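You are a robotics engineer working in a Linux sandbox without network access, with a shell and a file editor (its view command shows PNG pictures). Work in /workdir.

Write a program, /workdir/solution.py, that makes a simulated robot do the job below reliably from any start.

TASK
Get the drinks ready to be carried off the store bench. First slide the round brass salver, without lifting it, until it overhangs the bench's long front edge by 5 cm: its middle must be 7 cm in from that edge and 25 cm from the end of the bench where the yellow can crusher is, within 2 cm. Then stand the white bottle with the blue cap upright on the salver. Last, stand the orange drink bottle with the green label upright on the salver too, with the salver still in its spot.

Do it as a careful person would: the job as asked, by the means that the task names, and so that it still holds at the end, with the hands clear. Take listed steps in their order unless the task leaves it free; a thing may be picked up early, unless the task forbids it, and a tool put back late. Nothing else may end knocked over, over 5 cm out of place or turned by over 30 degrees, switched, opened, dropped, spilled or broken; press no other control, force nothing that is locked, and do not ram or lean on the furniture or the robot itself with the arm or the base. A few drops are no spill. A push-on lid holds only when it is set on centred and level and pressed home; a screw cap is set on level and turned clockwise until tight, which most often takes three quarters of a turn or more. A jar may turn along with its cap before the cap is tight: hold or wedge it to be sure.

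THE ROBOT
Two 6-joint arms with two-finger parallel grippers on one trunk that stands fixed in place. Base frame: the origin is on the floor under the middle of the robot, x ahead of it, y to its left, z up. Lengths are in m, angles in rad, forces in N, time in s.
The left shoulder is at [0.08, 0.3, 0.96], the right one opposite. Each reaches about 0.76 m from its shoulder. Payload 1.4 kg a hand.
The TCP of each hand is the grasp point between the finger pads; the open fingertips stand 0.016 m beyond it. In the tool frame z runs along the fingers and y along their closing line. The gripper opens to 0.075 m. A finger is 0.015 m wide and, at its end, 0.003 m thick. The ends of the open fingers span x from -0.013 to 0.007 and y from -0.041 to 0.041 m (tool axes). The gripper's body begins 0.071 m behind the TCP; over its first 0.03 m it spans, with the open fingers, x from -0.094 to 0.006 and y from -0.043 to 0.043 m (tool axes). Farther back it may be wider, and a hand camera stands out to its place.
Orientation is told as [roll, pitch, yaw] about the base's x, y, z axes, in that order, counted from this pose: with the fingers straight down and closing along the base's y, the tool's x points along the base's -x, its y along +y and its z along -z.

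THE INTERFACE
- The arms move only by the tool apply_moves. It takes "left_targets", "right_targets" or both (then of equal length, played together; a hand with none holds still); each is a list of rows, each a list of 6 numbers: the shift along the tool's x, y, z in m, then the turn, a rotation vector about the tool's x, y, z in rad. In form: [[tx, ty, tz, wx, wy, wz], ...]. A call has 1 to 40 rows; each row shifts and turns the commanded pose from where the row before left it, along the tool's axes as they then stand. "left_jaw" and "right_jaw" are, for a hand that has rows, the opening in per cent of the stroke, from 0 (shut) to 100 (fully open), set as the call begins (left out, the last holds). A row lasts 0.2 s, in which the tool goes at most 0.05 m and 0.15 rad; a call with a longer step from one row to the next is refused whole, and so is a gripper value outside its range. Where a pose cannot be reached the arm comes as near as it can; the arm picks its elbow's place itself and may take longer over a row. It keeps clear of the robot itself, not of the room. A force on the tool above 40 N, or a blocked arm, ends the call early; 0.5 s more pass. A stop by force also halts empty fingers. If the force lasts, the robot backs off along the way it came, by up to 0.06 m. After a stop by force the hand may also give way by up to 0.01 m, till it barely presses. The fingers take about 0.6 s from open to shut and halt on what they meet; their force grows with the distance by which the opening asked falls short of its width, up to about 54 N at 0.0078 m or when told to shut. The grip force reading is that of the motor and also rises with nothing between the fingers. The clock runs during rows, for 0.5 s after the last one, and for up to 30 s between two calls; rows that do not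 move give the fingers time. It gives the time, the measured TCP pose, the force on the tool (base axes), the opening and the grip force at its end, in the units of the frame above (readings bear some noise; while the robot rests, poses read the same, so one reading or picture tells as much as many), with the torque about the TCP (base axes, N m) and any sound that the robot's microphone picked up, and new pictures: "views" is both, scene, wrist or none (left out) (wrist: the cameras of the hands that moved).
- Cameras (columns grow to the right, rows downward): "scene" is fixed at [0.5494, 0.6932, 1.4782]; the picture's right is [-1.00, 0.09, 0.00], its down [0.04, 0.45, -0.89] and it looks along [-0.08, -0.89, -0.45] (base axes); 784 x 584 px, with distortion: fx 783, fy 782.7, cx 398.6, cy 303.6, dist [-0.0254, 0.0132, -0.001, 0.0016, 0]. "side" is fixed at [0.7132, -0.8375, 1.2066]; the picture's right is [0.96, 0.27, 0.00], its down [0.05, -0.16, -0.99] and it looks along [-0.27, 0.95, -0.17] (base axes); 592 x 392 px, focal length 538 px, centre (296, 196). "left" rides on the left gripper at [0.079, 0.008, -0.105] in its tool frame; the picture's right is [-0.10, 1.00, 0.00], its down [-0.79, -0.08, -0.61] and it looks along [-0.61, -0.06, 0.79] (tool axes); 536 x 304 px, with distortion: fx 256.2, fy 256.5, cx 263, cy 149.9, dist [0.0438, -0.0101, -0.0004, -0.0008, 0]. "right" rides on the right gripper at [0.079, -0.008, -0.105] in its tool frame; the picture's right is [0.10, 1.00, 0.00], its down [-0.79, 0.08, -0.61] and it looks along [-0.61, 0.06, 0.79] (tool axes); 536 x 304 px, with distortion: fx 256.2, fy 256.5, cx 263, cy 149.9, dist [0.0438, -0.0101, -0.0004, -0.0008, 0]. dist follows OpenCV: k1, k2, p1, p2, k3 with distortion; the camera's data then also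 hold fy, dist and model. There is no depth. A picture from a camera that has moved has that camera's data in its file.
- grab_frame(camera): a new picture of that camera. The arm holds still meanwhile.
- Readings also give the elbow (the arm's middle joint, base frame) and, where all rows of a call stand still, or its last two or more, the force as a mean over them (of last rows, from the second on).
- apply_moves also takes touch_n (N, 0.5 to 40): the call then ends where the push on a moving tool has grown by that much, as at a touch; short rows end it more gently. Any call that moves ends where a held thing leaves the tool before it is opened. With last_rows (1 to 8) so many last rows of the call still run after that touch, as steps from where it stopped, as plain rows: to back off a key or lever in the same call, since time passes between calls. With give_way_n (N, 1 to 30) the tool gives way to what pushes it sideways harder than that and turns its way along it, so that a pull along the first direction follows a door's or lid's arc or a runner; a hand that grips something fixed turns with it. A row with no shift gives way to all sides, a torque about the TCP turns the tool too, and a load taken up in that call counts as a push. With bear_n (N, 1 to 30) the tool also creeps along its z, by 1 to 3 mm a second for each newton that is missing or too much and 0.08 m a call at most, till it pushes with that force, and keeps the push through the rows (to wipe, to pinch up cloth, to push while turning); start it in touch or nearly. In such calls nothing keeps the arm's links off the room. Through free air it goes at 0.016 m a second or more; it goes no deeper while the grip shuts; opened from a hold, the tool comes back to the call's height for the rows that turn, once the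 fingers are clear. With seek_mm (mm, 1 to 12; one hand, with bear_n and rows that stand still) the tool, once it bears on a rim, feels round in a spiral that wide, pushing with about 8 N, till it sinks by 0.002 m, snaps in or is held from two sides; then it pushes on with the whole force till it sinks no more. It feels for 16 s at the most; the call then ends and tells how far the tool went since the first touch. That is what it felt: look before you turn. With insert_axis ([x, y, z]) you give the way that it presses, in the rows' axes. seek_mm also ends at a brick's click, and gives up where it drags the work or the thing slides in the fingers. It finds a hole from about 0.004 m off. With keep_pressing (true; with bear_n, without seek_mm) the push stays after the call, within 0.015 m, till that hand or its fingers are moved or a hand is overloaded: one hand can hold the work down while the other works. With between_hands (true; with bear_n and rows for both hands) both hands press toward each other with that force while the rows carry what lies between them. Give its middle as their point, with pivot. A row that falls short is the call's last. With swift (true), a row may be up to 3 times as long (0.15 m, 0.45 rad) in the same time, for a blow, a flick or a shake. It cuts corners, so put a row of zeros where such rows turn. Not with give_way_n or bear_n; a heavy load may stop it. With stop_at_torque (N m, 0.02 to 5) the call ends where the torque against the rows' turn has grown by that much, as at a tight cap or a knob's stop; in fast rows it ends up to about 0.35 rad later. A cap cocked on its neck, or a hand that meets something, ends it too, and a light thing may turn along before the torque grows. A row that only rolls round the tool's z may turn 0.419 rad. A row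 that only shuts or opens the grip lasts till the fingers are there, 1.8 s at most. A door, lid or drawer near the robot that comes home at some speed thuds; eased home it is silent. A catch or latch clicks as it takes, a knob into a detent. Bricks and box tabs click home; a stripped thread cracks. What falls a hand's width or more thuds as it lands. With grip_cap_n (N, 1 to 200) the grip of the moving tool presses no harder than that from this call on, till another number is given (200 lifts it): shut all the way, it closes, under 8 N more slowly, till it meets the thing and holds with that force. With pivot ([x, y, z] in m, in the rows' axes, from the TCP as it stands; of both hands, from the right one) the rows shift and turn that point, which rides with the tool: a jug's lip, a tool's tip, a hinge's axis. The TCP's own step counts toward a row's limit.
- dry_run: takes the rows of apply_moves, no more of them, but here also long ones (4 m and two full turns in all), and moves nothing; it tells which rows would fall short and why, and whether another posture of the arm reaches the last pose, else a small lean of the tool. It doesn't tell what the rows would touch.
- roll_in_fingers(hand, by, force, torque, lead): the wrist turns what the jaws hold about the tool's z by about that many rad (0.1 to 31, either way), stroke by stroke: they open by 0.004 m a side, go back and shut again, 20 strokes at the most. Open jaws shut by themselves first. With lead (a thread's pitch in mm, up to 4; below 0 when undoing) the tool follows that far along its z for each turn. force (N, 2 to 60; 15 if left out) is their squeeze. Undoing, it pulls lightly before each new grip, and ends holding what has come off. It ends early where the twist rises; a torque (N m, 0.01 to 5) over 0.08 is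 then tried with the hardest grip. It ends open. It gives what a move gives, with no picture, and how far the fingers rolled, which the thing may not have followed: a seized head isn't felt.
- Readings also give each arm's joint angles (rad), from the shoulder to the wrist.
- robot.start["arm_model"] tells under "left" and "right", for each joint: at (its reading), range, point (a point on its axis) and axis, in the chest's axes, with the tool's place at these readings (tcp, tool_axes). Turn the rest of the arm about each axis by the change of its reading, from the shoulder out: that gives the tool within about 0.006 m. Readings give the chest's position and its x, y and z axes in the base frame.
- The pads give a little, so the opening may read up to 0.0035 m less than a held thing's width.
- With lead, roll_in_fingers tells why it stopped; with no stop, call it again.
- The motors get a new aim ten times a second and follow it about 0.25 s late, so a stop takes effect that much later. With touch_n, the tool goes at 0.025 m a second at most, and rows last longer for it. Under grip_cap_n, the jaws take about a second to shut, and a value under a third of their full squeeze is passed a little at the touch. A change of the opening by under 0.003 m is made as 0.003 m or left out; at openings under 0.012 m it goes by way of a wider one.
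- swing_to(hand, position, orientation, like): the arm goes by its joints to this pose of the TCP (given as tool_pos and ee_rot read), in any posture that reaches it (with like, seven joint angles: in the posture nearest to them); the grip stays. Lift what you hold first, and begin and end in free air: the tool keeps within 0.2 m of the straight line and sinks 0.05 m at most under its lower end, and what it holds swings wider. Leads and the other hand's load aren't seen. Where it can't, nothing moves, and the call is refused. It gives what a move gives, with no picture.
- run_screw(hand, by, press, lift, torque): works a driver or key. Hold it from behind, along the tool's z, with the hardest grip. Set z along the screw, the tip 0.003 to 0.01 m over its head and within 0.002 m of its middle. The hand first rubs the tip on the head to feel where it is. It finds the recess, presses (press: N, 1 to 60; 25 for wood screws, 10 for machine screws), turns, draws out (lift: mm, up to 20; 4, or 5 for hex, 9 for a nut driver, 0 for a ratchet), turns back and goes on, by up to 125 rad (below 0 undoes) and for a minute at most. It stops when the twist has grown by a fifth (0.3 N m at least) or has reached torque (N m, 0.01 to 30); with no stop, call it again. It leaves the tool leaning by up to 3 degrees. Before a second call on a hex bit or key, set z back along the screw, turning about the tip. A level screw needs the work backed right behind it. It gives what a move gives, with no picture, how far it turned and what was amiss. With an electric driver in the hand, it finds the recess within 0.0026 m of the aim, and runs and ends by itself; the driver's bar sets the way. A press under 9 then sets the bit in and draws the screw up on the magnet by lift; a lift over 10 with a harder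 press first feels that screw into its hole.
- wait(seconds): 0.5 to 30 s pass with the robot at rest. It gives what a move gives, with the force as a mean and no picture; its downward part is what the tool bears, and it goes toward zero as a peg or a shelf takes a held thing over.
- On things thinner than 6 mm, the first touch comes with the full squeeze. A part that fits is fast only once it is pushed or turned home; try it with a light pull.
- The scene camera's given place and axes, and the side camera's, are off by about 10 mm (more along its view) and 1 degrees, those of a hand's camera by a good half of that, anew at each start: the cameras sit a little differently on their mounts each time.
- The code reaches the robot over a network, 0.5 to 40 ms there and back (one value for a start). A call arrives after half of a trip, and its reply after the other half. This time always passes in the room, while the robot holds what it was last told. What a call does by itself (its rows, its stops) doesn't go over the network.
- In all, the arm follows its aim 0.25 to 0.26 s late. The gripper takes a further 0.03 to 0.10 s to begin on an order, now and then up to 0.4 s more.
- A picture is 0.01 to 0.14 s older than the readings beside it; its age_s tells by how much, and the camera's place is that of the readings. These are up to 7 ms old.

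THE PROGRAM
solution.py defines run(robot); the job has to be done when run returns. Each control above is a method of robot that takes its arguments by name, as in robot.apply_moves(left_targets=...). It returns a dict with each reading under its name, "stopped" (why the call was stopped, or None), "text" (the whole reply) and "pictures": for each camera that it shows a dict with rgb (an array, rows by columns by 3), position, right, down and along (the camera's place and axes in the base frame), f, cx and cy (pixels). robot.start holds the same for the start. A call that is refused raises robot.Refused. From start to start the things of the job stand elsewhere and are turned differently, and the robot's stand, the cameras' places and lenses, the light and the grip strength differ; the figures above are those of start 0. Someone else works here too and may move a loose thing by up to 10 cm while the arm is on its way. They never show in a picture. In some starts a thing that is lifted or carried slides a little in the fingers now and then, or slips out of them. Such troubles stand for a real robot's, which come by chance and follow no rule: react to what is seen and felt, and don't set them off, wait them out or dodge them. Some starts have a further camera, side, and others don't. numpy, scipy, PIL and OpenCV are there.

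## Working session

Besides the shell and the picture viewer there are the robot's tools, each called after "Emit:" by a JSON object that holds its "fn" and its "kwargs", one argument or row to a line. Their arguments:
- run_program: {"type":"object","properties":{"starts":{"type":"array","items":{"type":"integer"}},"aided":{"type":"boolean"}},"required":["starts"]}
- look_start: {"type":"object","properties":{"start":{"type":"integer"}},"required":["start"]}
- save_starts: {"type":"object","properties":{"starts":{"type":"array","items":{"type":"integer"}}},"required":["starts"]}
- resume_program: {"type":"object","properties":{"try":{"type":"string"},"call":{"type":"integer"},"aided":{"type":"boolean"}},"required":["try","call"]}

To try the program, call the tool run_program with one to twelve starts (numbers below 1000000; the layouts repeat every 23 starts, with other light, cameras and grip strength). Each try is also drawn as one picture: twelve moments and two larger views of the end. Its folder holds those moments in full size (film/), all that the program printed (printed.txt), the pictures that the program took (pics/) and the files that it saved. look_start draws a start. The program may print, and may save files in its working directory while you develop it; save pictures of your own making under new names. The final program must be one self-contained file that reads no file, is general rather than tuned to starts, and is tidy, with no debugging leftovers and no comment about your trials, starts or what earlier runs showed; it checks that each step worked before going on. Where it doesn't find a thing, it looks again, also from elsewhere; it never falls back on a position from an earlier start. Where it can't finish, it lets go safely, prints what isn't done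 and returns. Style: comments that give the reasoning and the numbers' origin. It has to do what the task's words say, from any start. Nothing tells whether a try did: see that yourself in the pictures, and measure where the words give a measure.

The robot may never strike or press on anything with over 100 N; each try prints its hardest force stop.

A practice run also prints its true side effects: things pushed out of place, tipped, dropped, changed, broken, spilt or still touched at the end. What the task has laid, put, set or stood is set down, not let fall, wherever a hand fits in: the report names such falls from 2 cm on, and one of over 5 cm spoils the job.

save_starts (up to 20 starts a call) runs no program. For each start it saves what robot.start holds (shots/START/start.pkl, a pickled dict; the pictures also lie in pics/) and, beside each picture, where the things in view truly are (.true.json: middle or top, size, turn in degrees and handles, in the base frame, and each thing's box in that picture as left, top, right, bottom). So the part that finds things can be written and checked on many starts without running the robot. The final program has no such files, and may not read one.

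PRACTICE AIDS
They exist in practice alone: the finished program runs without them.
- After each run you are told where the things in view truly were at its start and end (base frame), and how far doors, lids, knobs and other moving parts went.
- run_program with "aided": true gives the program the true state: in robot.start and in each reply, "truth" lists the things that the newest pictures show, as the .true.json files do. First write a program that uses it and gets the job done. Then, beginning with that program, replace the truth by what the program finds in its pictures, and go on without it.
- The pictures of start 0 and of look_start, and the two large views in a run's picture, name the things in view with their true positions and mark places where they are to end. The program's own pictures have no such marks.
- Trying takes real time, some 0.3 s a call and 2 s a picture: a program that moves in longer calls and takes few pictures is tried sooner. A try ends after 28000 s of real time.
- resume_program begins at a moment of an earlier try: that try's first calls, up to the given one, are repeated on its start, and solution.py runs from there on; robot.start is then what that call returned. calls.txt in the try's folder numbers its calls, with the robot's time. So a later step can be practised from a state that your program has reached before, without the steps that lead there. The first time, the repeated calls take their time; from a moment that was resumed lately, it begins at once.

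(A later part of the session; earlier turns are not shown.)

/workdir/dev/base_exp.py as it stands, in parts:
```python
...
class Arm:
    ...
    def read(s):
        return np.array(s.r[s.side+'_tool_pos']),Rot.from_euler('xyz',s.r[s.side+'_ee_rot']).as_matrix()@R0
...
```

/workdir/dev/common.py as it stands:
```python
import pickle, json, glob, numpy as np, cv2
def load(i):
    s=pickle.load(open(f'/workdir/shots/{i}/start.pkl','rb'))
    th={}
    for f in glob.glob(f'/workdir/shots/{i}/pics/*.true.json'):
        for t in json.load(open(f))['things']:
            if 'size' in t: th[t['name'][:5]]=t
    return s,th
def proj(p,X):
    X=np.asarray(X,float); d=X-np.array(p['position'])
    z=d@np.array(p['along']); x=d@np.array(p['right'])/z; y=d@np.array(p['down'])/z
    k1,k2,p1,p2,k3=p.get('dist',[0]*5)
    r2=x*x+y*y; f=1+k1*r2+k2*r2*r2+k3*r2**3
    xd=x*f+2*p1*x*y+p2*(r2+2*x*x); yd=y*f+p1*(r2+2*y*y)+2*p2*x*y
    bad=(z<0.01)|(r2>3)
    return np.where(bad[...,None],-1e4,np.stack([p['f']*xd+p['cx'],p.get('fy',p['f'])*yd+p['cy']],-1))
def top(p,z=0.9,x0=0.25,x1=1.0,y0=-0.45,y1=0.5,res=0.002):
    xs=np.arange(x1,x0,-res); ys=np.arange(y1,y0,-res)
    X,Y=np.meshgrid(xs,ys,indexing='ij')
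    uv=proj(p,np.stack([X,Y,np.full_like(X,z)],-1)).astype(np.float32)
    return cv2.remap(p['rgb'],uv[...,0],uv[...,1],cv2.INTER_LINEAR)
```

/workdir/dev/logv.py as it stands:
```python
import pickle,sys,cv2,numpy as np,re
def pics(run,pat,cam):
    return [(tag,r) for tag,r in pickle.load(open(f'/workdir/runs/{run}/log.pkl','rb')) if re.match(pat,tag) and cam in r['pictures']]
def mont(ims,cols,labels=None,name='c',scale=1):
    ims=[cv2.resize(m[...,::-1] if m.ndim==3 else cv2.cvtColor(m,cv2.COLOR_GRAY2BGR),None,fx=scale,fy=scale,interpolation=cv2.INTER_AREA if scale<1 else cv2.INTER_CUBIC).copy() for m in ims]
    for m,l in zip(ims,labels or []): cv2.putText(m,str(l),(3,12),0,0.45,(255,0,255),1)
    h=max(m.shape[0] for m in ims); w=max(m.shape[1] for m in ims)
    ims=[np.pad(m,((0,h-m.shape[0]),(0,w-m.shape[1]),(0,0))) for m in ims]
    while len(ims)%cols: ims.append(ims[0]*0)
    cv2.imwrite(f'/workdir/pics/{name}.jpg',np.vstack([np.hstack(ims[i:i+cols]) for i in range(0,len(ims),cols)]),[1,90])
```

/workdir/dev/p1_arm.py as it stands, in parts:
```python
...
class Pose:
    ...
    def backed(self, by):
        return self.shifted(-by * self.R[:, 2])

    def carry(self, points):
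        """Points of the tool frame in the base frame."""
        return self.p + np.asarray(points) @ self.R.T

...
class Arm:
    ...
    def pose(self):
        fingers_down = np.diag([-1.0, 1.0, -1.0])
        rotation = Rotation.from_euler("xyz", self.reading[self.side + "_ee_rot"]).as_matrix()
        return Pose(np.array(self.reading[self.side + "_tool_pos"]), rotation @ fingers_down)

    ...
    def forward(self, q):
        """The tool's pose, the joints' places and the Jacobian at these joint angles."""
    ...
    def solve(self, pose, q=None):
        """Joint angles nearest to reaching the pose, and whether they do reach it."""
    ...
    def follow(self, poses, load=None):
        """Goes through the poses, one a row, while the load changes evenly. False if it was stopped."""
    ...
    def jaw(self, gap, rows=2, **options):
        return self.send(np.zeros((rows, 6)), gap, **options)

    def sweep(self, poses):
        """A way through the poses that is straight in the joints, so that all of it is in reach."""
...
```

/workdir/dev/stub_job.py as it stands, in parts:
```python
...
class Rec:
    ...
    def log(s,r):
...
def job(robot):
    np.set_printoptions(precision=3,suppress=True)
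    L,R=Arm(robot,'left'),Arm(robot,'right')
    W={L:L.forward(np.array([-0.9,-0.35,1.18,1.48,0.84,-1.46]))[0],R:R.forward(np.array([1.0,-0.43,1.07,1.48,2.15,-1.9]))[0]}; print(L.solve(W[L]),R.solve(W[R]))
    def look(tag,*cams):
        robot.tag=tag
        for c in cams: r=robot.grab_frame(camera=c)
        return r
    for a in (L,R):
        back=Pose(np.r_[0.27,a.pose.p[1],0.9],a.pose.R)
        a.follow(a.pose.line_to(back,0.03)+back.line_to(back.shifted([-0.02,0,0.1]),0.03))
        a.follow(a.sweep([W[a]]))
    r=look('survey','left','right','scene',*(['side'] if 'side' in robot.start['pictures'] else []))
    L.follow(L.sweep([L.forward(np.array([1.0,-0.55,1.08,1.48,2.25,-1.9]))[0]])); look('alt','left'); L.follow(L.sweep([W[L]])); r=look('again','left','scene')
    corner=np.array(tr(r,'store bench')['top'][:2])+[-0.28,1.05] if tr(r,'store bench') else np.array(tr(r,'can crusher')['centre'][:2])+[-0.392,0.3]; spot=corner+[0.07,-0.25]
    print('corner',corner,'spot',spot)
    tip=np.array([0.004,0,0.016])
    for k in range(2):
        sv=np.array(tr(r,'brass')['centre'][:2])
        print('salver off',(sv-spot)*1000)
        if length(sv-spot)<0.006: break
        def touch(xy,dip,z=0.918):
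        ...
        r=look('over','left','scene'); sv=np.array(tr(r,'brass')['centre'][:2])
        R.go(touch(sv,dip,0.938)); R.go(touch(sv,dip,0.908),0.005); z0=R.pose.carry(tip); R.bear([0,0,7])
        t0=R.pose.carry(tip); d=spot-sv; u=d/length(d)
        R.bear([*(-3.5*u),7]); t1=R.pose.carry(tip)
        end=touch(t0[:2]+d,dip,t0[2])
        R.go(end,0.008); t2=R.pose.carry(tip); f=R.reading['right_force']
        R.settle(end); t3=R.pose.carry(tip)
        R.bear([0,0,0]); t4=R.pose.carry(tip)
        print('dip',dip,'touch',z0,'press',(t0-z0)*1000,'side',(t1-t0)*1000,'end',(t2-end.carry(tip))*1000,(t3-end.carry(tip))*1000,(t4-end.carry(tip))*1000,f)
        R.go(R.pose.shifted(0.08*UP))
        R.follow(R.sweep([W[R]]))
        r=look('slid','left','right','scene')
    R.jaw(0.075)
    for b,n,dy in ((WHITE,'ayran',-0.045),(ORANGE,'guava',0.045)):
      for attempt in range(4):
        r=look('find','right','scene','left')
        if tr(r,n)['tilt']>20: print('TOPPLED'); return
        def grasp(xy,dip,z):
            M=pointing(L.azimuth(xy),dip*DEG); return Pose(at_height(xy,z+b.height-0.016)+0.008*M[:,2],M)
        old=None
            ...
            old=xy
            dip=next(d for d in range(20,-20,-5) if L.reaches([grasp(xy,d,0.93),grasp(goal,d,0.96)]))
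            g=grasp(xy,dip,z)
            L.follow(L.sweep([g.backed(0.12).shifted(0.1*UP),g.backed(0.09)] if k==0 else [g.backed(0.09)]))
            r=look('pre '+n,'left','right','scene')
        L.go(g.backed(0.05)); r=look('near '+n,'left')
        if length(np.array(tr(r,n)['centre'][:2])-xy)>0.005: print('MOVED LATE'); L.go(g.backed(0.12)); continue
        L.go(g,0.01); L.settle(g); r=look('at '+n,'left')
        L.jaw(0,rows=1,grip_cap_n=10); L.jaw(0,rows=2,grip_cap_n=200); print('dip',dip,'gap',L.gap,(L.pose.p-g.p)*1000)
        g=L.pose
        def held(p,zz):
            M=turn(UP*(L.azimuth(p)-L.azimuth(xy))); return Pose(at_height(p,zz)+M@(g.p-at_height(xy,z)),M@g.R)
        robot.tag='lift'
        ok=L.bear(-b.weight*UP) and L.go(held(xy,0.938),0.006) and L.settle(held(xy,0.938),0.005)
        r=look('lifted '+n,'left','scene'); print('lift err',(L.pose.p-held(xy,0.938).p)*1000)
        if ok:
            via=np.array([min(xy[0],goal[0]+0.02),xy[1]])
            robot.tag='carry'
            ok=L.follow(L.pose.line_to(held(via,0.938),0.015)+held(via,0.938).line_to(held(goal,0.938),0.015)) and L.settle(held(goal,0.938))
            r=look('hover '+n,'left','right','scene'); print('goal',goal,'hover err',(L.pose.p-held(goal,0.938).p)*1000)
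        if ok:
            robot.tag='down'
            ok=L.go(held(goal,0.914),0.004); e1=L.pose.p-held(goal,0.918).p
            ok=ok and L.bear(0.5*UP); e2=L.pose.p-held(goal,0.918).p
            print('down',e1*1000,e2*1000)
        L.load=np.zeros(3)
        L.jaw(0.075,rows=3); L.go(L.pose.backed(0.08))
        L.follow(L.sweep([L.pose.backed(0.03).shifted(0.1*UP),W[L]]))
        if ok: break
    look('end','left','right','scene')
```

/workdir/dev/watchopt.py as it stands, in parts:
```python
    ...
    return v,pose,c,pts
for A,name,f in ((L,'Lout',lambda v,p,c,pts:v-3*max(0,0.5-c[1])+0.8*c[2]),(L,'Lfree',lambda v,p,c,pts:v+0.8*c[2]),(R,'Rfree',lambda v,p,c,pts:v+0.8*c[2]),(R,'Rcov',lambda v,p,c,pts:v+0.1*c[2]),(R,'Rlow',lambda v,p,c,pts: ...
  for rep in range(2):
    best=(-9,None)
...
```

View /workdir/pics/c.jpg

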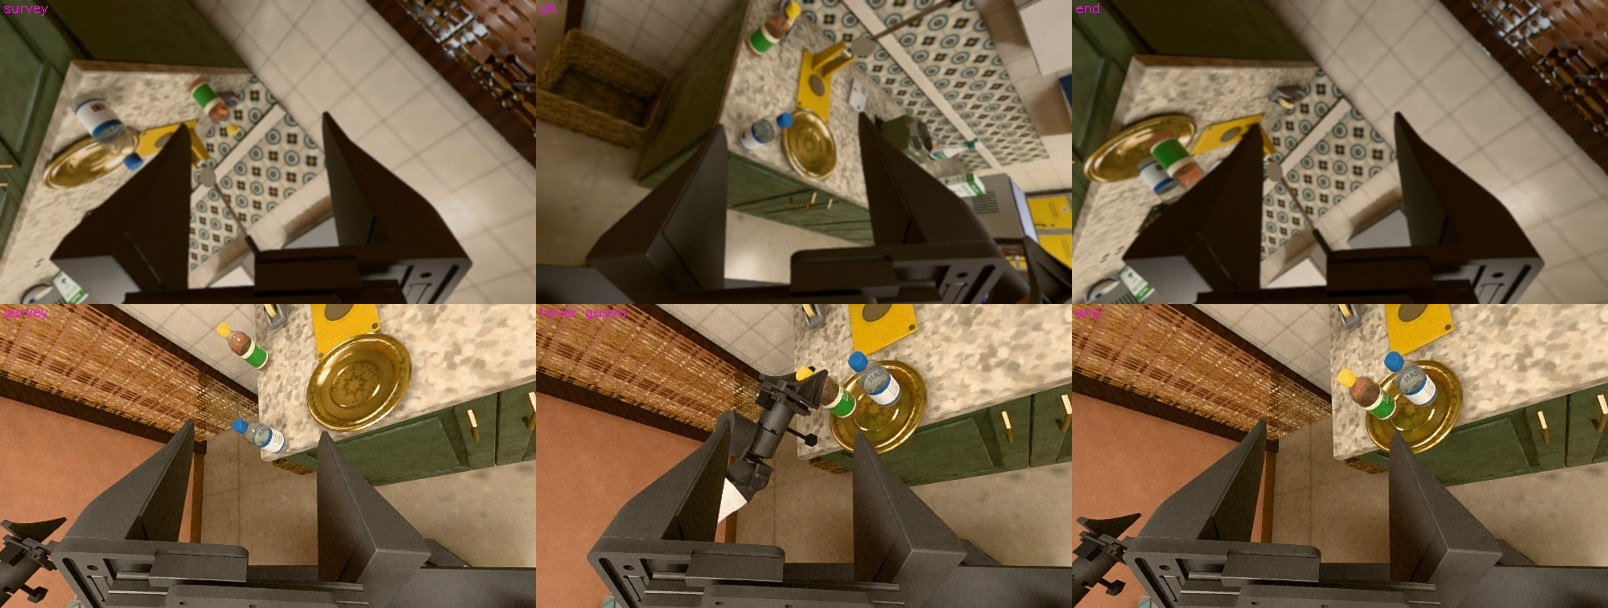

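```bash
cd /workdir/dev; python3 - <<'E'
s=open('watchopt.py').read()
i=s.index('for A,name,f in'); j=s.index('  for rep in')
s=s[:i]+"""for A,name,f in ((L,'Lhigh',lambda v,p,c,pts:v-3*max(0,0.43-c[1])+0.8*c[2]-3*max(0,0.15-c[0])-3*max(0,1.36-c[2])),(L,'Llow',lambda v,p,c,pts:v-3*max(0,0.45-c[1])-3*max(0,1.22-c[2])-3*max(0,c[2]-1.3))):
"""+s[j:]
exec(s)
E
```

```text
Lhigh q [-0.18 -0.47  1.21  1.48  1.38 -1.9 ] vis 0.93 tcp [0.28 0.35 1.28] cam [0.21 0.43 1.36] elbow [-0.04  0.28  1.19] wrist [0.08 0.3  1.42]
Lhigh q [ 1.28 -0.89  1.29  1.48  2.36 -1.9 ] vis 0.90 tcp [0.2  0.33 1.34] cam [0.15 0.43 1.41] elbow [0.01 0.48 1.13] wrist [0.02 0.44 1.37]
Llow q [ 0.41 -0.9   1.57  1.48  1.93 -1.45] vis 0.96 tcp [0.19 0.35 1.23] cam [0.1  0.43 1.3 ] elbow [-0.11  0.37  1.12] wrist [-0.01  0.33  1.35]
Llow q [-0.43 -0.62  1.5   1.48  1.22 -1.9 ] vis 0.95 tcp [0.25 0.37 1.21] cam [0.18 0.45 1.29] elbow [-0.06  0.24  1.18] wrist [0.08 0.31 1.38]
```

```bash
cd /workdir/dev; python3 - <<'E'
s=open('stub_job.py').read()
s=s.replace("[-0.9,-0.35,1.18,1.48,0.84,-1.46]","[-0.18,-0.5,1.22,1.47,1.38,-1.88]").replace("; print(L.solve(W[L]),R.solve(W[R]))","")
s=s.replace("""L.follow(L.sweep([L.forward(np.array([1.0,-0.55,1.08,1.48,2.25,-1.9]))[0]])); look('alt','left'); L.follow(L.sweep([W[L]])); r=look('again','left','scene')""","pass")
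s=s.replace("L.follow(L.sweep([L.pose.backed(0.03)","L.aim=L.pose; L.follow(L.sweep([L.pose.backed(0.03)")
s=s.replace("R.follow(R.sweep([W[R]]))","R.aim=R.pose; R.follow(R.sweep([W[R]])); R.jaw(0.075,rows=1)")
s=s.replace("z+b.height-0.016","z+b.height-0.012")
s=s.replace("""        print('dip',dip,'touch',z0,'press',(t0-z0)*1000,'side',(t1-t0)*1000,'end',(t2-end.carry(tip))*1000,(t3-end.carry(tip))*1000,(t4-end.carry(tip))*1000,f)""","""        print('dip',dip,'touch',z0[2].round(3),'end',*[((t-end.carry(tip))*1000)[:2].round() for t in (t2,t3,t4)])""")
s=s.replace("; print('lift err',(L.pose.p-held(xy,0.938).p)*1000)","").replace("; print('goal',goal,'hover err',(L.pose.p-held(goal,0.938).p)*1000)","; print('goal',goal)").replace("            print('down',e1*1000,e2*1000)\n","").replace(",(L.pose.p-g.p)*1000)",",((L.pose.p-g.p)*1000).round())")
open('stub_job.py','w').write(s)
E
cat p0_head.py p1_arm.py p2_layout.py stub_job.py > ../solution.py
```

```text
(no output)
```

Emit:
{"fn": "run_program", "kwargs": {
  "starts": [0,2,4,8,9,11,14,15,18,21,29,35],
  "aided": true
}}

```text
start 0: the program crashed; ended at 15 s after 8 calls; force stops 0; side effects: none; picture: runs/008_start0/film.png
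truly, at the start (base frame, m): brass salver middle [0.514, -0.256, 0.909], turned 177.0 degrees; ayran bottle middle [0.515, 0.15, 0.985], turned -146.0 degrees; guava drink bottle middle [0.741, 0.045, 0.995], turned 37.0 degrees
truly, at the end (base frame, m): brass salver middle [0.514, -0.256, 0.909], turned 177.0 degrees; ayran bottle middle [0.515, 0.15, 0.985], turned -146.0 degrees; guava drink bottle middle [0.741, 0.045, 0.995], turned 37.0 degrees
 T survey [([0.514, -0.256, 0.909], 0), ([0.515, 0.15, 0.985], 0), ([0.741, 0.045, 0.995], 0)]
Traceback (most recent call last):
  File "solution.py", line 338, in run
    try: job(robot)
         ~~~^^^^^^^
  File "solution.py", line 354, in job
    corner=np.array(tr(r,'store bench')['top'][:2])+[-0.28,1.05] if tr(r,'store bench') else np.array(tr(r,'can crusher')['centre'][:2])+[-0.392,0.3]; spot=corner+[0.07,-0.25]
                                                                                                      ~~~~~~~~~~~~~~~~~~~^^^^^^^^^^
TypeError: 'NoneType' object is not subscriptable

start 2: the program crashed; ended at 14 s after 8 calls; force stops 0; side effects: none; picture: runs/008_start2/film.png
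truly, at the start (base frame, m): brass salver middle [0.503, 0.053, 0.909], turned 174.0 degrees; ayran bottle middle [0.471, 0.28, 0.985], turned 125.0 degrees; guava drink bottle middle [0.775, 0.263, 0.995], turned 73.0 degrees; two-unit coin middle [0.52, -0.67, 0.901], turned 90.0 degrees; store bench door 2 middle [0.433, -0.44, 0.483], turned to 0.0 degrees (shut 0.0, open 88.0)
truly, at the end (base frame, m): brass salver middle [0.503, 0.053, 0.909], turned 174.0 degrees; ayran bottle middle [0.471, 0.28, 0.985], turned 125.0 degrees; guava drink bottle middle [0.775, 0.263, 0.995], turned 73.0 degrees
truly, parts that move: store bench door 2 turns from 0 (shut) to 88 (open) degrees: 0 at the start, 0 to 0 on the way, 0 at the end
 T survey [([0.503, 0.053, 0.909], 0), ([0.471, 0.28, 0.985], 0), ([0.775, 0.263, 0.995], 0)]
Traceback (most recent call last):
  File "solution.py", line 338, in run
    try: job(robot)
         ~~~^^^^^^^
  File "solution.py", line 354, in job
    corner=np.array(tr(r,'store bench')['top'][:2])+[-0.28,1.05] if tr(r,'store bench') else np.array(tr(r,'can crusher')['centre'][:2])+[-0.392,0.3]; spot=corner+[0.07,-0.25]
                                                                                                      ~~~~~~~~~~~~~~~~~~~^^^^^^^^^^
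TypeError: 'NoneType' object is not subscriptable

start 4: the program ran to its end; ended at 140 s after 105 calls; force stops 0; side effects: none; picture: runs/008_start4/film.png
truly, at the start (base frame, m): brass salver middle [0.558, -0.136, 0.909], turned 11.0 degrees; ayran bottle middle [0.53, 0.216, 0.985], turned 6.0 degrees; guava drink bottle middle [0.736, 0.077, 0.995], turned -9.0 degrees
truly, at the end (base frame, m): brass salver middle [0.457, -0.043, 0.909], turned 45.0 degrees; store bench top [0.72, -0.8, 0.9], turned 90.0 degrees; ayran bottle middle [0.479, -0.083, 1.003], turned 0.0 degrees; guava drink bottle middle [0.504, 0.046, 1.013], turned -22.0 degrees
truly, parts that move: can crusher lever turns from 0 (shut) to 88 (open) degrees: -0 at the start, -0 to -0 on the way, -0 at the end
 T survey [([0.558, -0.136, 0.909], 0), ([0.53, 0.216, 0.985], 0), ([0.736, 0.077, 0.995], 0)]
corner [0.44 0.25] spot [0.51 0.  ]
salver off [  48. -136.]
dip 55 touch 0.917 end [4. 0.] [4. 0.] [ 5. -2.]
 T slid [([0.518, -0.004, 0.909], 0)]
salver off [ 8. -4.]
dip 55 touch 0.918 end [ 5. -1.] [1. 1.] [ 3. -1.]
 T slid [([0.515, -0.001, 0.909], 0)]
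dip 20 gap 0.0274 [2. 0. 4.]
 T lifted ayran [([0.53, 0.217, 1.02], 1)]
 T hover ayran [([0.513, -0.043, 1.021], 0)]
goal [ 0.515 -0.046]
 T find [([0.515, -0.047, 1.003], 0)]
dip 5 gap 0.0262 [ 1. -1.  1.]
 T lifted guava [([0.734, 0.078, 1.01], 3)]
 T hover guava [([0.457, -0.043, 0.909], 0), ([0.479, -0.083, 1.003], 0), ([0.512, 0.043, 1.029], 1)]
goal [0.515 0.044]
 T end [([0.504, 0.046, 1.013], 0)]

start 8: the program crashed; ended at 14 s after 7 calls; force stops 0; side effects: none; picture: runs/008_start8/film.png
truly, at the start (base frame, m): brass salver middle [0.464, -0.154, 0.909], turned -94.0 degrees; ayran bottle middle [0.593, 0.193, 0.985], turned -16.0 degrees; guava drink bottle middle [0.618, 0.275, 0.995], turned 1.0 degrees
truly, at the end (base frame, m): brass salver middle [0.464, -0.154, 0.909], turned -94.0 degrees; ayran bottle middle [0.593, 0.193, 0.985], turned -16.0 degrees; guava drink bottle middle [0.618, 0.275, 0.995], turned 1.0 degrees
 T survey [([0.464, -0.154, 0.909], 0), ([0.593, 0.193, 0.985], 0), ([0.618, 0.275, 0.995], 0)]
Traceback (most recent call last):
  File "solution.py", line 338, in run
    try: job(robot)
         ~~~^^^^^^^
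  File "solution.py", line 354, in job
    corner=np.array(tr(r,'store bench')['top'][:2])+[-0.28,1.05] if tr(r,'store bench') else np.array(tr(r,'can crusher')['centre'][:2])+[-0.392,0.3]; spot=corner+[0.07,-0.25]
                                                                                                      ~~~~~~~~~~~~~~~~~~~^^^^^^^^^^
TypeError: 'NoneType' object is not subscriptable

start 9: the program ran to its end; ended at 144 s after 107 calls; force stops 0; side effects: none; picture: runs/008_start9/film.png
truly, at the start (base frame, m): brass salver middle [0.524, -0.181, 0.909], turned 10.0 degrees; store bench top [0.67, -0.8, 0.9], turned 90.0 degrees; ayran bottle middle [0.585, 0.205, 0.985], turned -102.0 degrees; guava drink bottle middle [0.675, 0.144, 0.995], turned 155.0 degrees
truly, at the end (base frame, m): brass salver middle [0.46, 0.0, 0.909], turned 9.0 degrees; store bench top [0.67, -0.8, 0.9], turned 90.0 degrees; ayran bottle middle [0.459, -0.05, 1.003], turned -133.0 degrees; guava drink bottle middle [0.459, 0.043, 1.013], turned 147.0 degrees
truly, parts that move: can crusher lever turns from 0 (shut) to 88 (open) degrees: -0 at the start, -0 to -0 on the way, -0 at the end
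 T survey [([0.524, -0.181, 0.909], 0), ([0.585, 0.205, 0.985], 0), ([0.675, 0.144, 0.995], 0)]
corner [0.39 0.25] spot [0.46 0.  ]
salver off [  64. -181.]
dip 65 touch 0.917 end [-1.  1.] [-1.  1.] [ 1. -0.]
 T slid [([0.465, -0.015, 0.909], 0)]
salver off [  5. -15.]
dip 65 touch 0.919 end [-3.  4.] [-3.  3.] [0. 1.]
 T slid [([0.46, 0.0, 0.909], 0)]
dip 20 gap 0.0288 [ 0. -0.  3.]
 T lifted ayran [([0.584, 0.203, 1.02], 1)]
 T hover ayran [([0.458, -0.051, 1.023], 1)]
goal [ 0.46  -0.045]
 T find [([0.46, -0.05, 1.003], 0)]
dip 20 gap 0.0257 [ 1.  2. -4.]
 T lifted guava [([0.674, 0.144, 1.02], 1)]
 T hover guava [([0.462, 0.044, 1.033], 1)]
 T hover guava [([0.461, 0.044, 1.033], 1)]
goal [0.46  0.045]
 T end [([0.459, -0.05, 1.003], 0), ([0.459, 0.043, 1.013], 0)]

start 11: the program ran to its end; ended at 168 s after 128 calls; force stops 0; side effects: none; picture: runs/008_start11/film.png
truly, at the start (base frame, m): brass salver middle [0.506, -0.162, 0.909], turned -180.0 degrees; ayran bottle middle [0.644, 0.277, 0.985], turned 89.0 degrees; guava drink bottle middle [0.63, 0.135, 0.995], turned -24.0 degrees
truly, at the end (base frame, m): brass salver middle [0.466, 0.044, 0.909], turned -174.0 degrees; store bench top [0.67, -0.75, 0.9], turned 90.0 degrees; ayran bottle middle [0.471, -0.001, 1.003], turned 55.0 degrees; guava drink bottle middle [0.472, 0.088, 1.013], turned -34.0 degrees
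truly, parts that move: can crusher lever turns from 0 (shut) to 88 (open) degrees: -0 at the start, -0 to -0 on the way, -0 at the end
 T survey [([0.506, -0.162, 0.909], 0), ([0.644, 0.277, 0.985], 0), ([0.63, 0.135, 0.995], 0)]
corner [0.39 0.3 ] spot [0.46 0.05]
salver off [  46. -212.]
dip 55 touch 0.928 end [ 9. -3.] [5. 2.] [ 2. -1.]
 T slid [([0.477, 0.033, 0.909], 0)]
salver off [ 17. -17.]
dip 55 touch 0.93 end [-0. -0.] [-0. -0.] [ 4. -4.]
 T slid [([0.466, 0.044, 0.909], 0)]
dip 20 gap 0.0284 [ 1. -2.  4.]
   STOP lift 83.3 stopped in row 5 (left hand): the held thing left the tool; the commanded pose is now the measured one
 T lifted ayran [([0.641, 0.279, 0.985], 0)]
dip 20 gap 0.0285 [-1. -1. -3.]
 T lifted ayran [([0.64, 0.279, 1.023], 1)]
 T hover ayran [([0.465, 0.0, 1.02], 1)]
goal [ 0.466 -0.001]
 T find [([0.471, -0.001, 1.003], 0)]
dip 20 gap 0.0258 [-2. -1. -6.]
 T lifted guava [([0.631, 0.136, 1.023], 1)]
 T hover guava [([0.466, 0.088, 1.03], 3)]
goal [0.466 0.089]
 T end [([0.472, 0.088, 1.013], 0)]

start 14: the program ran to its end; ended at 138 s after 105 calls; force stops 0; side effects: none; picture: runs/008_start14/film.png
truly, at the start (base frame, m): brass salver middle [0.461, -0.109, 0.909], turned -164.0 degrees; ayran bottle middle [0.394, 0.246, 0.985], turned -117.0 degrees; guava drink bottle middle [0.61, 0.146, 0.995], turned -32.0 degrees
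truly, at the end (base frame, m): brass salver middle [0.415, 0.046, 0.909], turned -163.0 degrees; store bench top [0.62, -0.75, 0.9], turned 90.0 degrees; ayran bottle middle [0.418, 0.004, 1.003], turned -148.0 degrees; guava drink bottle middle [0.415, 0.095, 1.013], turned -47.0 degrees
truly, parts that move: can crusher lever turns from 0 (shut) to 88 (open) degrees: -0 at the start, -0 to -0 on the way, -0 at the end
 T survey [([0.461, -0.109, 0.909], 0), ([0.394, 0.246, 0.985], 0), ([0.61, 0.146, 0.995], 0)]
corner [0.34 0.3 ] spot [0.41 0.05]
salver off [  51. -159.]
dip 65 touch 0.919 end [ 5. -1.] [4. 0.] [ 6. -1.]
 T slid [([0.419, 0.042, 0.909], 0)]
salver off [ 9. -8.]
dip 65 touch 0.921 end [ 1. -0.] [ 1. -0.] [ 5. -3.]
 T slid [([0.415, 0.046, 0.909], 0)]
dip 20 gap 0.0262 [ 1. -2.  1.]
 T lifted ayran [([0.393, 0.247, 1.018], 1)]
 T hover ayran [([0.418, 0.008, 1.024], 0)]
goal [0.415 0.001]
 T find [([0.418, 0.004, 1.003], 0)]
dip 20 gap 0.0273 [-0. -3. -2.]
 T lifted guava [([0.609, 0.144, 1.028], 1)]
 T hover guava [([0.415, 0.096, 1.031], 0)]
goal [0.415 0.091]
 T end [([0.415, 0.095, 1.013], 0)]

start 15: the program ran to its end; ended at 169 s after 128 calls; force stops 0; side effects: none; picture: runs/008_start15/film.png
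truly, at the start (base frame, m): brass salver middle [0.505, -0.001, 0.909], turned 105.0 degrees; store bench top [0.67, -0.7, 0.9], turned 90.0 degrees; ayran bottle middle [0.601, 0.317, 0.985], turned 7.0 degrees; guava drink bottle middle [0.775, 0.284, 0.995], turned -12.0 degrees; two-unit coin middle [0.52, -0.67, 0.901], turned 90.0 degrees; store bench door 2 middle [0.433, -0.44, 0.483], turned to 0.0 degrees (shut 0.0, open 88.0)
truly, at the end (base frame, m): brass salver middle [0.47, 0.097, 0.909], turned 107.0 degrees; store bench top [0.67, -0.7, 0.9], turned 90.0 degrees; ayran bottle middle [0.469, 0.048, 1.003], turned -29.0 degrees; guava drink bottle middle [0.473, 0.134, 1.013], turned -25.0 degrees
truly, parts that move: store bench door 2 turns from 0 (shut) to 88 (open) degrees: 0 at the start, 0 to 0 on the way, 0 at the end; can crusher lever turns from 0 (shut) to 88 (open) degrees: -0 at the start, -0 to -0 on the way, -0 at the end
 T survey [([0.505, -0.001, 0.909], 0), ([0.601, 0.317, 0.985], 0), ([0.775, 0.284, 0.995], 0)]
corner [0.39 0.35] spot [0.46 0.1 ]
salver off [  45. -101.]
dip 50 touch 0.921 end [ 5. -0.] [ 4. -0.] [ 7. -2.]
 T slid [([0.471, 0.093, 0.909], 0)]
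salver off [11. -7.]
 T over [([0.474, 0.095, 0.909], 0)]
dip 50 touch 0.922 end [ 6. -0.] [ 4. -0.] [ 4. -2.]
 T slid [([0.47, 0.097, 0.909], 0)]
dip 20 gap 0.0255 [ 2. -1.  4.]
 T lifted ayran [([0.6, 0.316, 1.015], 1)]
 T hover ayran [([0.467, 0.047, 1.022], 1)]
 T hover ayran [([0.467, 0.047, 1.023], 1)]
goal [0.47  0.052]
 T find [([0.469, 0.048, 1.003], 0)]
dip 5 gap 0.0267 [ 2. -2.  1.]
   STOP lift 122.7 stopped in row 5 (left hand): the arm was blocked; the commanded pose is now the measured one
 T lifted guava [([0.773, 0.284, 0.996], 3)]
 T find [([0.768, 0.284, 0.995], 0)]
dip 5 gap 0.0267 [ 1. -1. -0.]
 T lifted guava [([0.766, 0.282, 1.02], 1)]
 T hover guava [([0.465, 0.137, 1.03], 2)]
goal [0.47  0.142]
 T end [([0.473, 0.134, 1.013], 0)]

start 18: the program ran to its end; ended at 140 s after 103 calls; force stops 0; side effects: none; picture: runs/008_start18/film.png
truly, at the start (base frame, m): brass salver middle [0.458, -0.161, 0.909], turned -100.0 degrees; ayran bottle middle [0.428, 0.254, 0.985], turned 97.0 degrees; guava drink bottle middle [0.591, 0.251, 0.995], turned 0.0 degrees
truly, at the end (base frame, m): brass salver middle [0.413, 0.045, 0.909], turned -98.0 degrees; store bench top [0.62, -0.75, 0.9], turned 90.0 degrees; ayran bottle middle [0.416, -0.004, 1.003], turned 64.0 degrees; guava drink bottle middle [0.414, 0.089, 1.013], turned -26.0 degrees
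truly, parts that move: can crusher lever turns from 0 (shut) to 88 (open) degrees: -0 at the start, -0 to -0 on the way, -0 at the end
 T survey [([0.458, -0.161, 0.909], 0), ([0.428, 0.254, 0.985], 0), ([0.591, 0.251, 0.995], 0)]
corner [0.34 0.3 ] spot [0.41 0.05]
salver off [  48. -211.]
dip 65 touch 0.923 end [ 3. -0.] [ 3. -0.] [ 5. -3.]
 T slid [([0.418, 0.038, 0.909], 0)]
salver off [  8. -12.]
dip 65 touch 0.925 end [-1. -1.] [-1. -1.] [ 1. -4.]
 T slid [([0.413, 0.045, 0.909], 0)]
dip 20 gap 0.0276 [3. 1. 3.]
 T lifted ayran [([0.428, 0.252, 1.021], 2)]
 T hover ayran [([0.409, -0.001, 1.022], 1)]
goal [0.413 0.   ]
 T find [([0.416, -0.004, 1.003], 0)]
dip 20 gap 0.0253 [3. 3. 6.]
 T lifted guava [([0.591, 0.249, 1.027], 2)]
 T hover guava [([0.413, 0.091, 1.035], 1)]
goal [0.413 0.09 ]
 T end [([0.414, 0.089, 1.013], 0)]

start 21: the program ran to its end; ended at 169 s after 129 calls; force stops 0; side effects: none; picture: runs/008_start21/film.png
truly, at the start (base frame, m): brass salver middle [0.499, -0.067, 0.909], turned 86.0 degrees; store bench top [0.67, -0.8, 0.9], turned 90.0 degrees; ayran bottle middle [0.441, 0.189, 0.985], turned 158.0 degrees; guava drink bottle middle [0.741, 0.162, 0.995], turned -180.0 degrees
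truly, at the end (base frame, m): brass salver middle [0.462, -0.006, 0.909], turned 86.0 degrees; store bench top [0.67, -0.8, 0.9], turned 90.0 degrees; ayran bottle middle [0.462, -0.05, 1.003], turned 131.0 degrees; guava drink bottle middle [0.465, 0.035, 1.013], turned 157.0 degrees
truly, parts that move: can crusher lever turns from 0 (shut) to 88 (open) degrees: -0 at the start, -0 to -0 on the way, -0 at the end
 T survey [([0.499, -0.067, 0.909], 0), ([0.441, 0.189, 0.985], 0), ([0.741, 0.162, 0.995], 0)]
corner [0.39 0.25] spot [0.46 0.  ]
salver off [ 39. -67.]
dip 65 touch 0.92 end [-1. -1.] [-1. -1.] [ 0. -4.]
 T slid [([0.462, -0.006, 0.909], 0)]
salver off [ 2. -6.]
dip 65 touch 0.92 end [-0. -2.] [-0. -2.] [-1. -5.]
dip 20 gap 0.0298 [-0. -2.  3.]
 T lifted ayran [([0.439, 0.19, 1.02], 1)]
   STOP carry 84.0 stopped in row 5 (left hand): the held thing left the tool; the commanded pose is now the measured one
 T hover ayran [([0.429, 0.171, 0.989], 10)]
 T hover ayran [([0.431, 0.171, 0.988], 9)]
 T hover ayran [([0.434, 0.173, 0.988], 7)]
goal [ 0.462 -0.051]
 T find [([0.44, 0.182, 0.985], 0)]
dip 20 gap 0.027 [ 0. -0.  6.]
 T lifted ayran [([0.44, 0.183, 1.02], 3)]
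 T hover ayran [([0.462, -0.044, 1.022], 3)]
goal [ 0.462 -0.051]
 T find [([0.462, -0.05, 1.003], 0)]
dip 10 gap 0.0323 [-0. -2. -0.]
 T lifted guava [([0.731, 0.163, 1.022], 3)]
 T hover guava [([0.461, 0.038, 1.028], 3)]
 T hover guava [([0.461, 0.038, 1.027], 3)]
goal [0.462 0.039]
 T end [([0.465, 0.035, 1.013], 0)]

start 29: the program ran to its end; ended at 140 s after 108 calls; force stops 0; side effects: none; picture: runs/008_start29/film.png
truly, at the start (base frame, m): brass salver middle [0.491, -0.14, 0.909], turned -96.0 degrees; ayran bottle middle [0.502, 0.213, 0.985], turned -162.0 degrees; guava drink bottle middle [0.654, 0.074, 0.995], turned 113.0 degrees
truly, at the end (base frame, m): brass salver middle [0.461, -0.002, 0.909], turned -93.0 degrees; store bench top [0.67, -0.8, 0.9], turned 90.0 degrees; ayran bottle middle [0.461, -0.044, 1.003], turned 168.0 degrees; guava drink bottle middle [0.453, 0.046, 1.013], turned 100.0 degrees
truly, parts that move: can crusher lever turns from 0 (shut) to 88 (open) degrees: -0 at the start, -0 to -0 on the way, -0 at the end
 T survey [([0.491, -0.14, 0.909], 0), ([0.502, 0.213, 0.985], 0), ([0.654, 0.074, 0.995], 0)]
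corner [0.39 0.25] spot [0.46 0.  ]
salver off [  31. -140.]
dip 65 touch 0.923 end [ 3. -2.] [ 2. -2.] [ 4. -4.]
 T slid [([0.467, -0.011, 0.909], 0)]
salver off [  7. -11.]
dip 65 touch 0.924 end [-1.  1.] [-1.  1.] [ 1. -1.]
 T slid [([0.461, -0.002, 0.909], 0)]
dip 20 gap 0.0284 [2. 0. 1.]
 T lifted ayran [([0.503, 0.213, 1.022], 3)]
 T hover ayran [([0.459, -0.038, 1.018], 2)]
goal [ 0.461 -0.047]
 T find [([0.461, -0.044, 1.003], 0)]
dip 20 gap 0.0268 [ 1. -2.  1.]
 T lifted guava [([0.655, 0.075, 1.029], 2)]
 T hover guava [([0.458, 0.046, 1.031], 2)]
goal [0.461 0.043]
 T end [([0.453, 0.046, 1.013], 0)]

start 35: the program ran to its end; ended at 150 s after 107 calls; force stops 0; side effects: none; picture: runs/008_start35/film.png
truly, at the start (base frame, m): brass salver middle [0.516, -0.204, 0.909], turned -168.0 degrees; ayran bottle middle [0.509, 0.2, 0.985], turned -68.0 degrees; guava drink bottle middle [0.743, 0.218, 0.995], turned 98.0 degrees
truly, at the end (base frame, m): brass salver middle [0.465, -0.008, 0.909], turned -158.0 degrees; store bench top [0.67, -0.8, 0.9], turned 90.0 degrees; ayran bottle middle [0.464, -0.054, 1.003], turned -98.0 degrees; guava drink bottle middle [0.464, 0.035, 1.013], turned 72.0 degrees
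truly, parts that move: can crusher lever turns from 0 (shut) to 88 (open) degrees: -0 at the start, -0 to -0 on the way, -0 at the end
 T survey [([0.516, -0.204, 0.909], 0), ([0.509, 0.2, 0.985], 0), ([0.743, 0.218, 0.995], 0)]
corner [0.39 0.25] spot [0.46 0.  ]
salver off [  56. -204.]
 T over [([0.544, -0.27, 0.909], 0)]
dip 65 touch 0.925 end [ 4. -1.] [3. 0.] [ 1. -2.]
 T slid [([0.471, -0.018, 0.909], 0)]
salver off [ 11. -18.]
dip 65 touch 0.926 end [ 1. -2.] [ 1. -2.] [ 4. -6.]
 T slid [([0.465, -0.008, 0.909], 0)]
dip 20 gap 0.0252 [ 2. -0.  2.]
 T lifted ayran [([0.507, 0.201, 1.021], 1)]
 T hover ayran [([0.465, -0.05, 1.019], 1)]
goal [ 0.465 -0.053]
 T find [([0.464, -0.054, 1.003], 0)]
dip 10 gap 0.0273 [ 1. -1.  1.]
 T lifted guava [([0.744, 0.217, 1.025], 1)]
 T hover guava [([0.461, 0.035, 1.032], 0)]
goal [0.465 0.037]
 T end [([0.464, 0.035, 1.013], 0)]
```

```bash
cd /workdir/dev; python3 -c "
from logv import *
ims=[];lab=[]
for s in (0,2,8,9,18,35):
  for c in ('left','right','scene'):
    m=pics(f'008_start{s}','survey',c)[0][1]['pictures'][c]['rgb']
    if c=='scene': m=cv2.resize(m,(408,304),interpolation=cv2.INTER_AREA)
    ims.append(m[:230] if c!='scene' else m[60:290]);lab.append(s)
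mont(ims,3,lab)
"
```

```text
(no output)
```

View /workdir/pics/c.jpg

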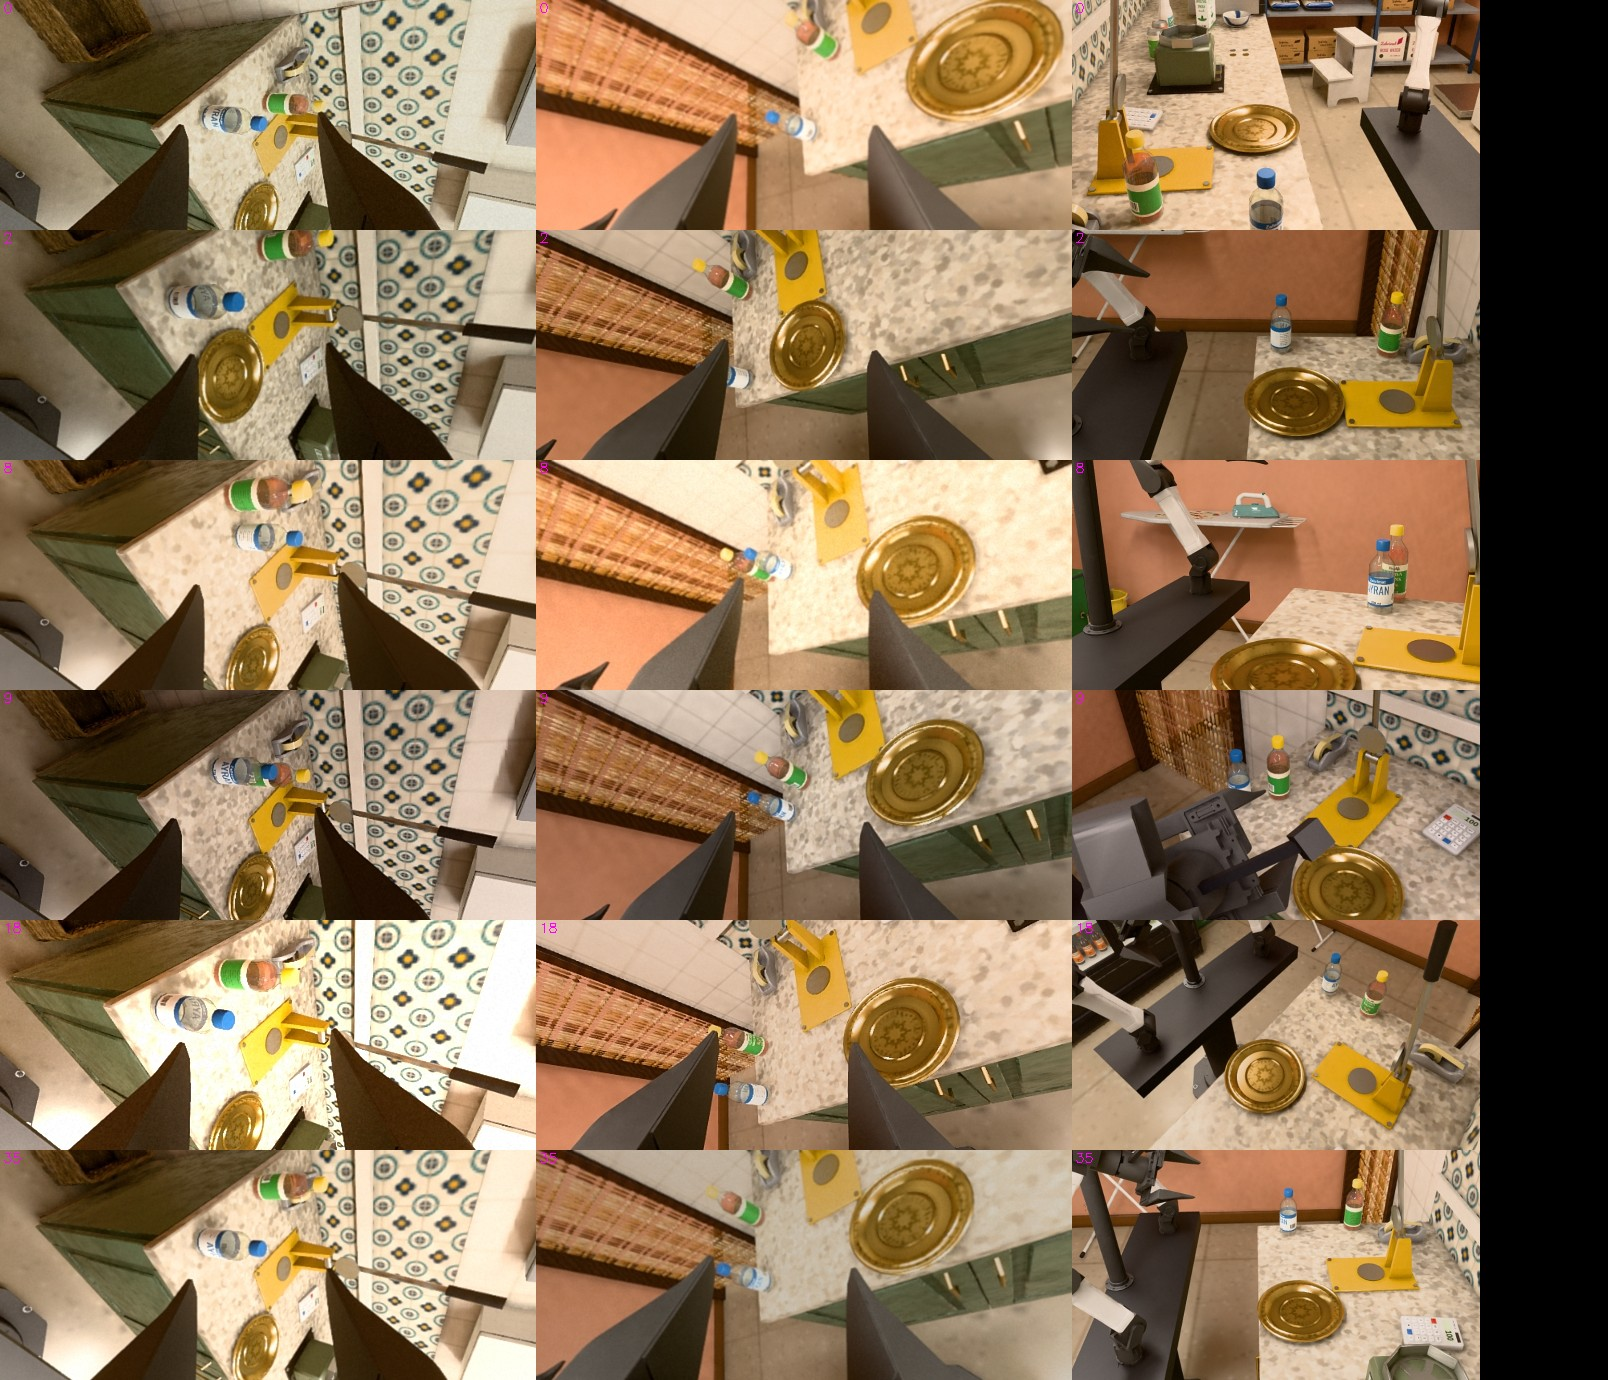

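```bash
cd /workdir/dev; python3 -c "
from logv import *; from common import *
ims=[];lab=[]
for s,c in ((0,'right'),(8,'right'),(18,'left'),(9,'left'),(2,'left')):
    p=pics(f'008_start{s}','survey',c)[0][1]['pictures'][c]
    t=top(p,0.91,0.25,0.9,-0.4,0.4,0.0022); f=t.astype(np.float32)
    ims.append(t); lab.append((s,c))
n=len(ims)
for t in ims[:n]:
    f=t.astype(np.float32)+20; ims.append(np.clip(np.log(f[...,1]/f[...,2])*250,0,255).astype(np.uint8))
mont(ims,5,lab)
"
```

```text
(no output)
```

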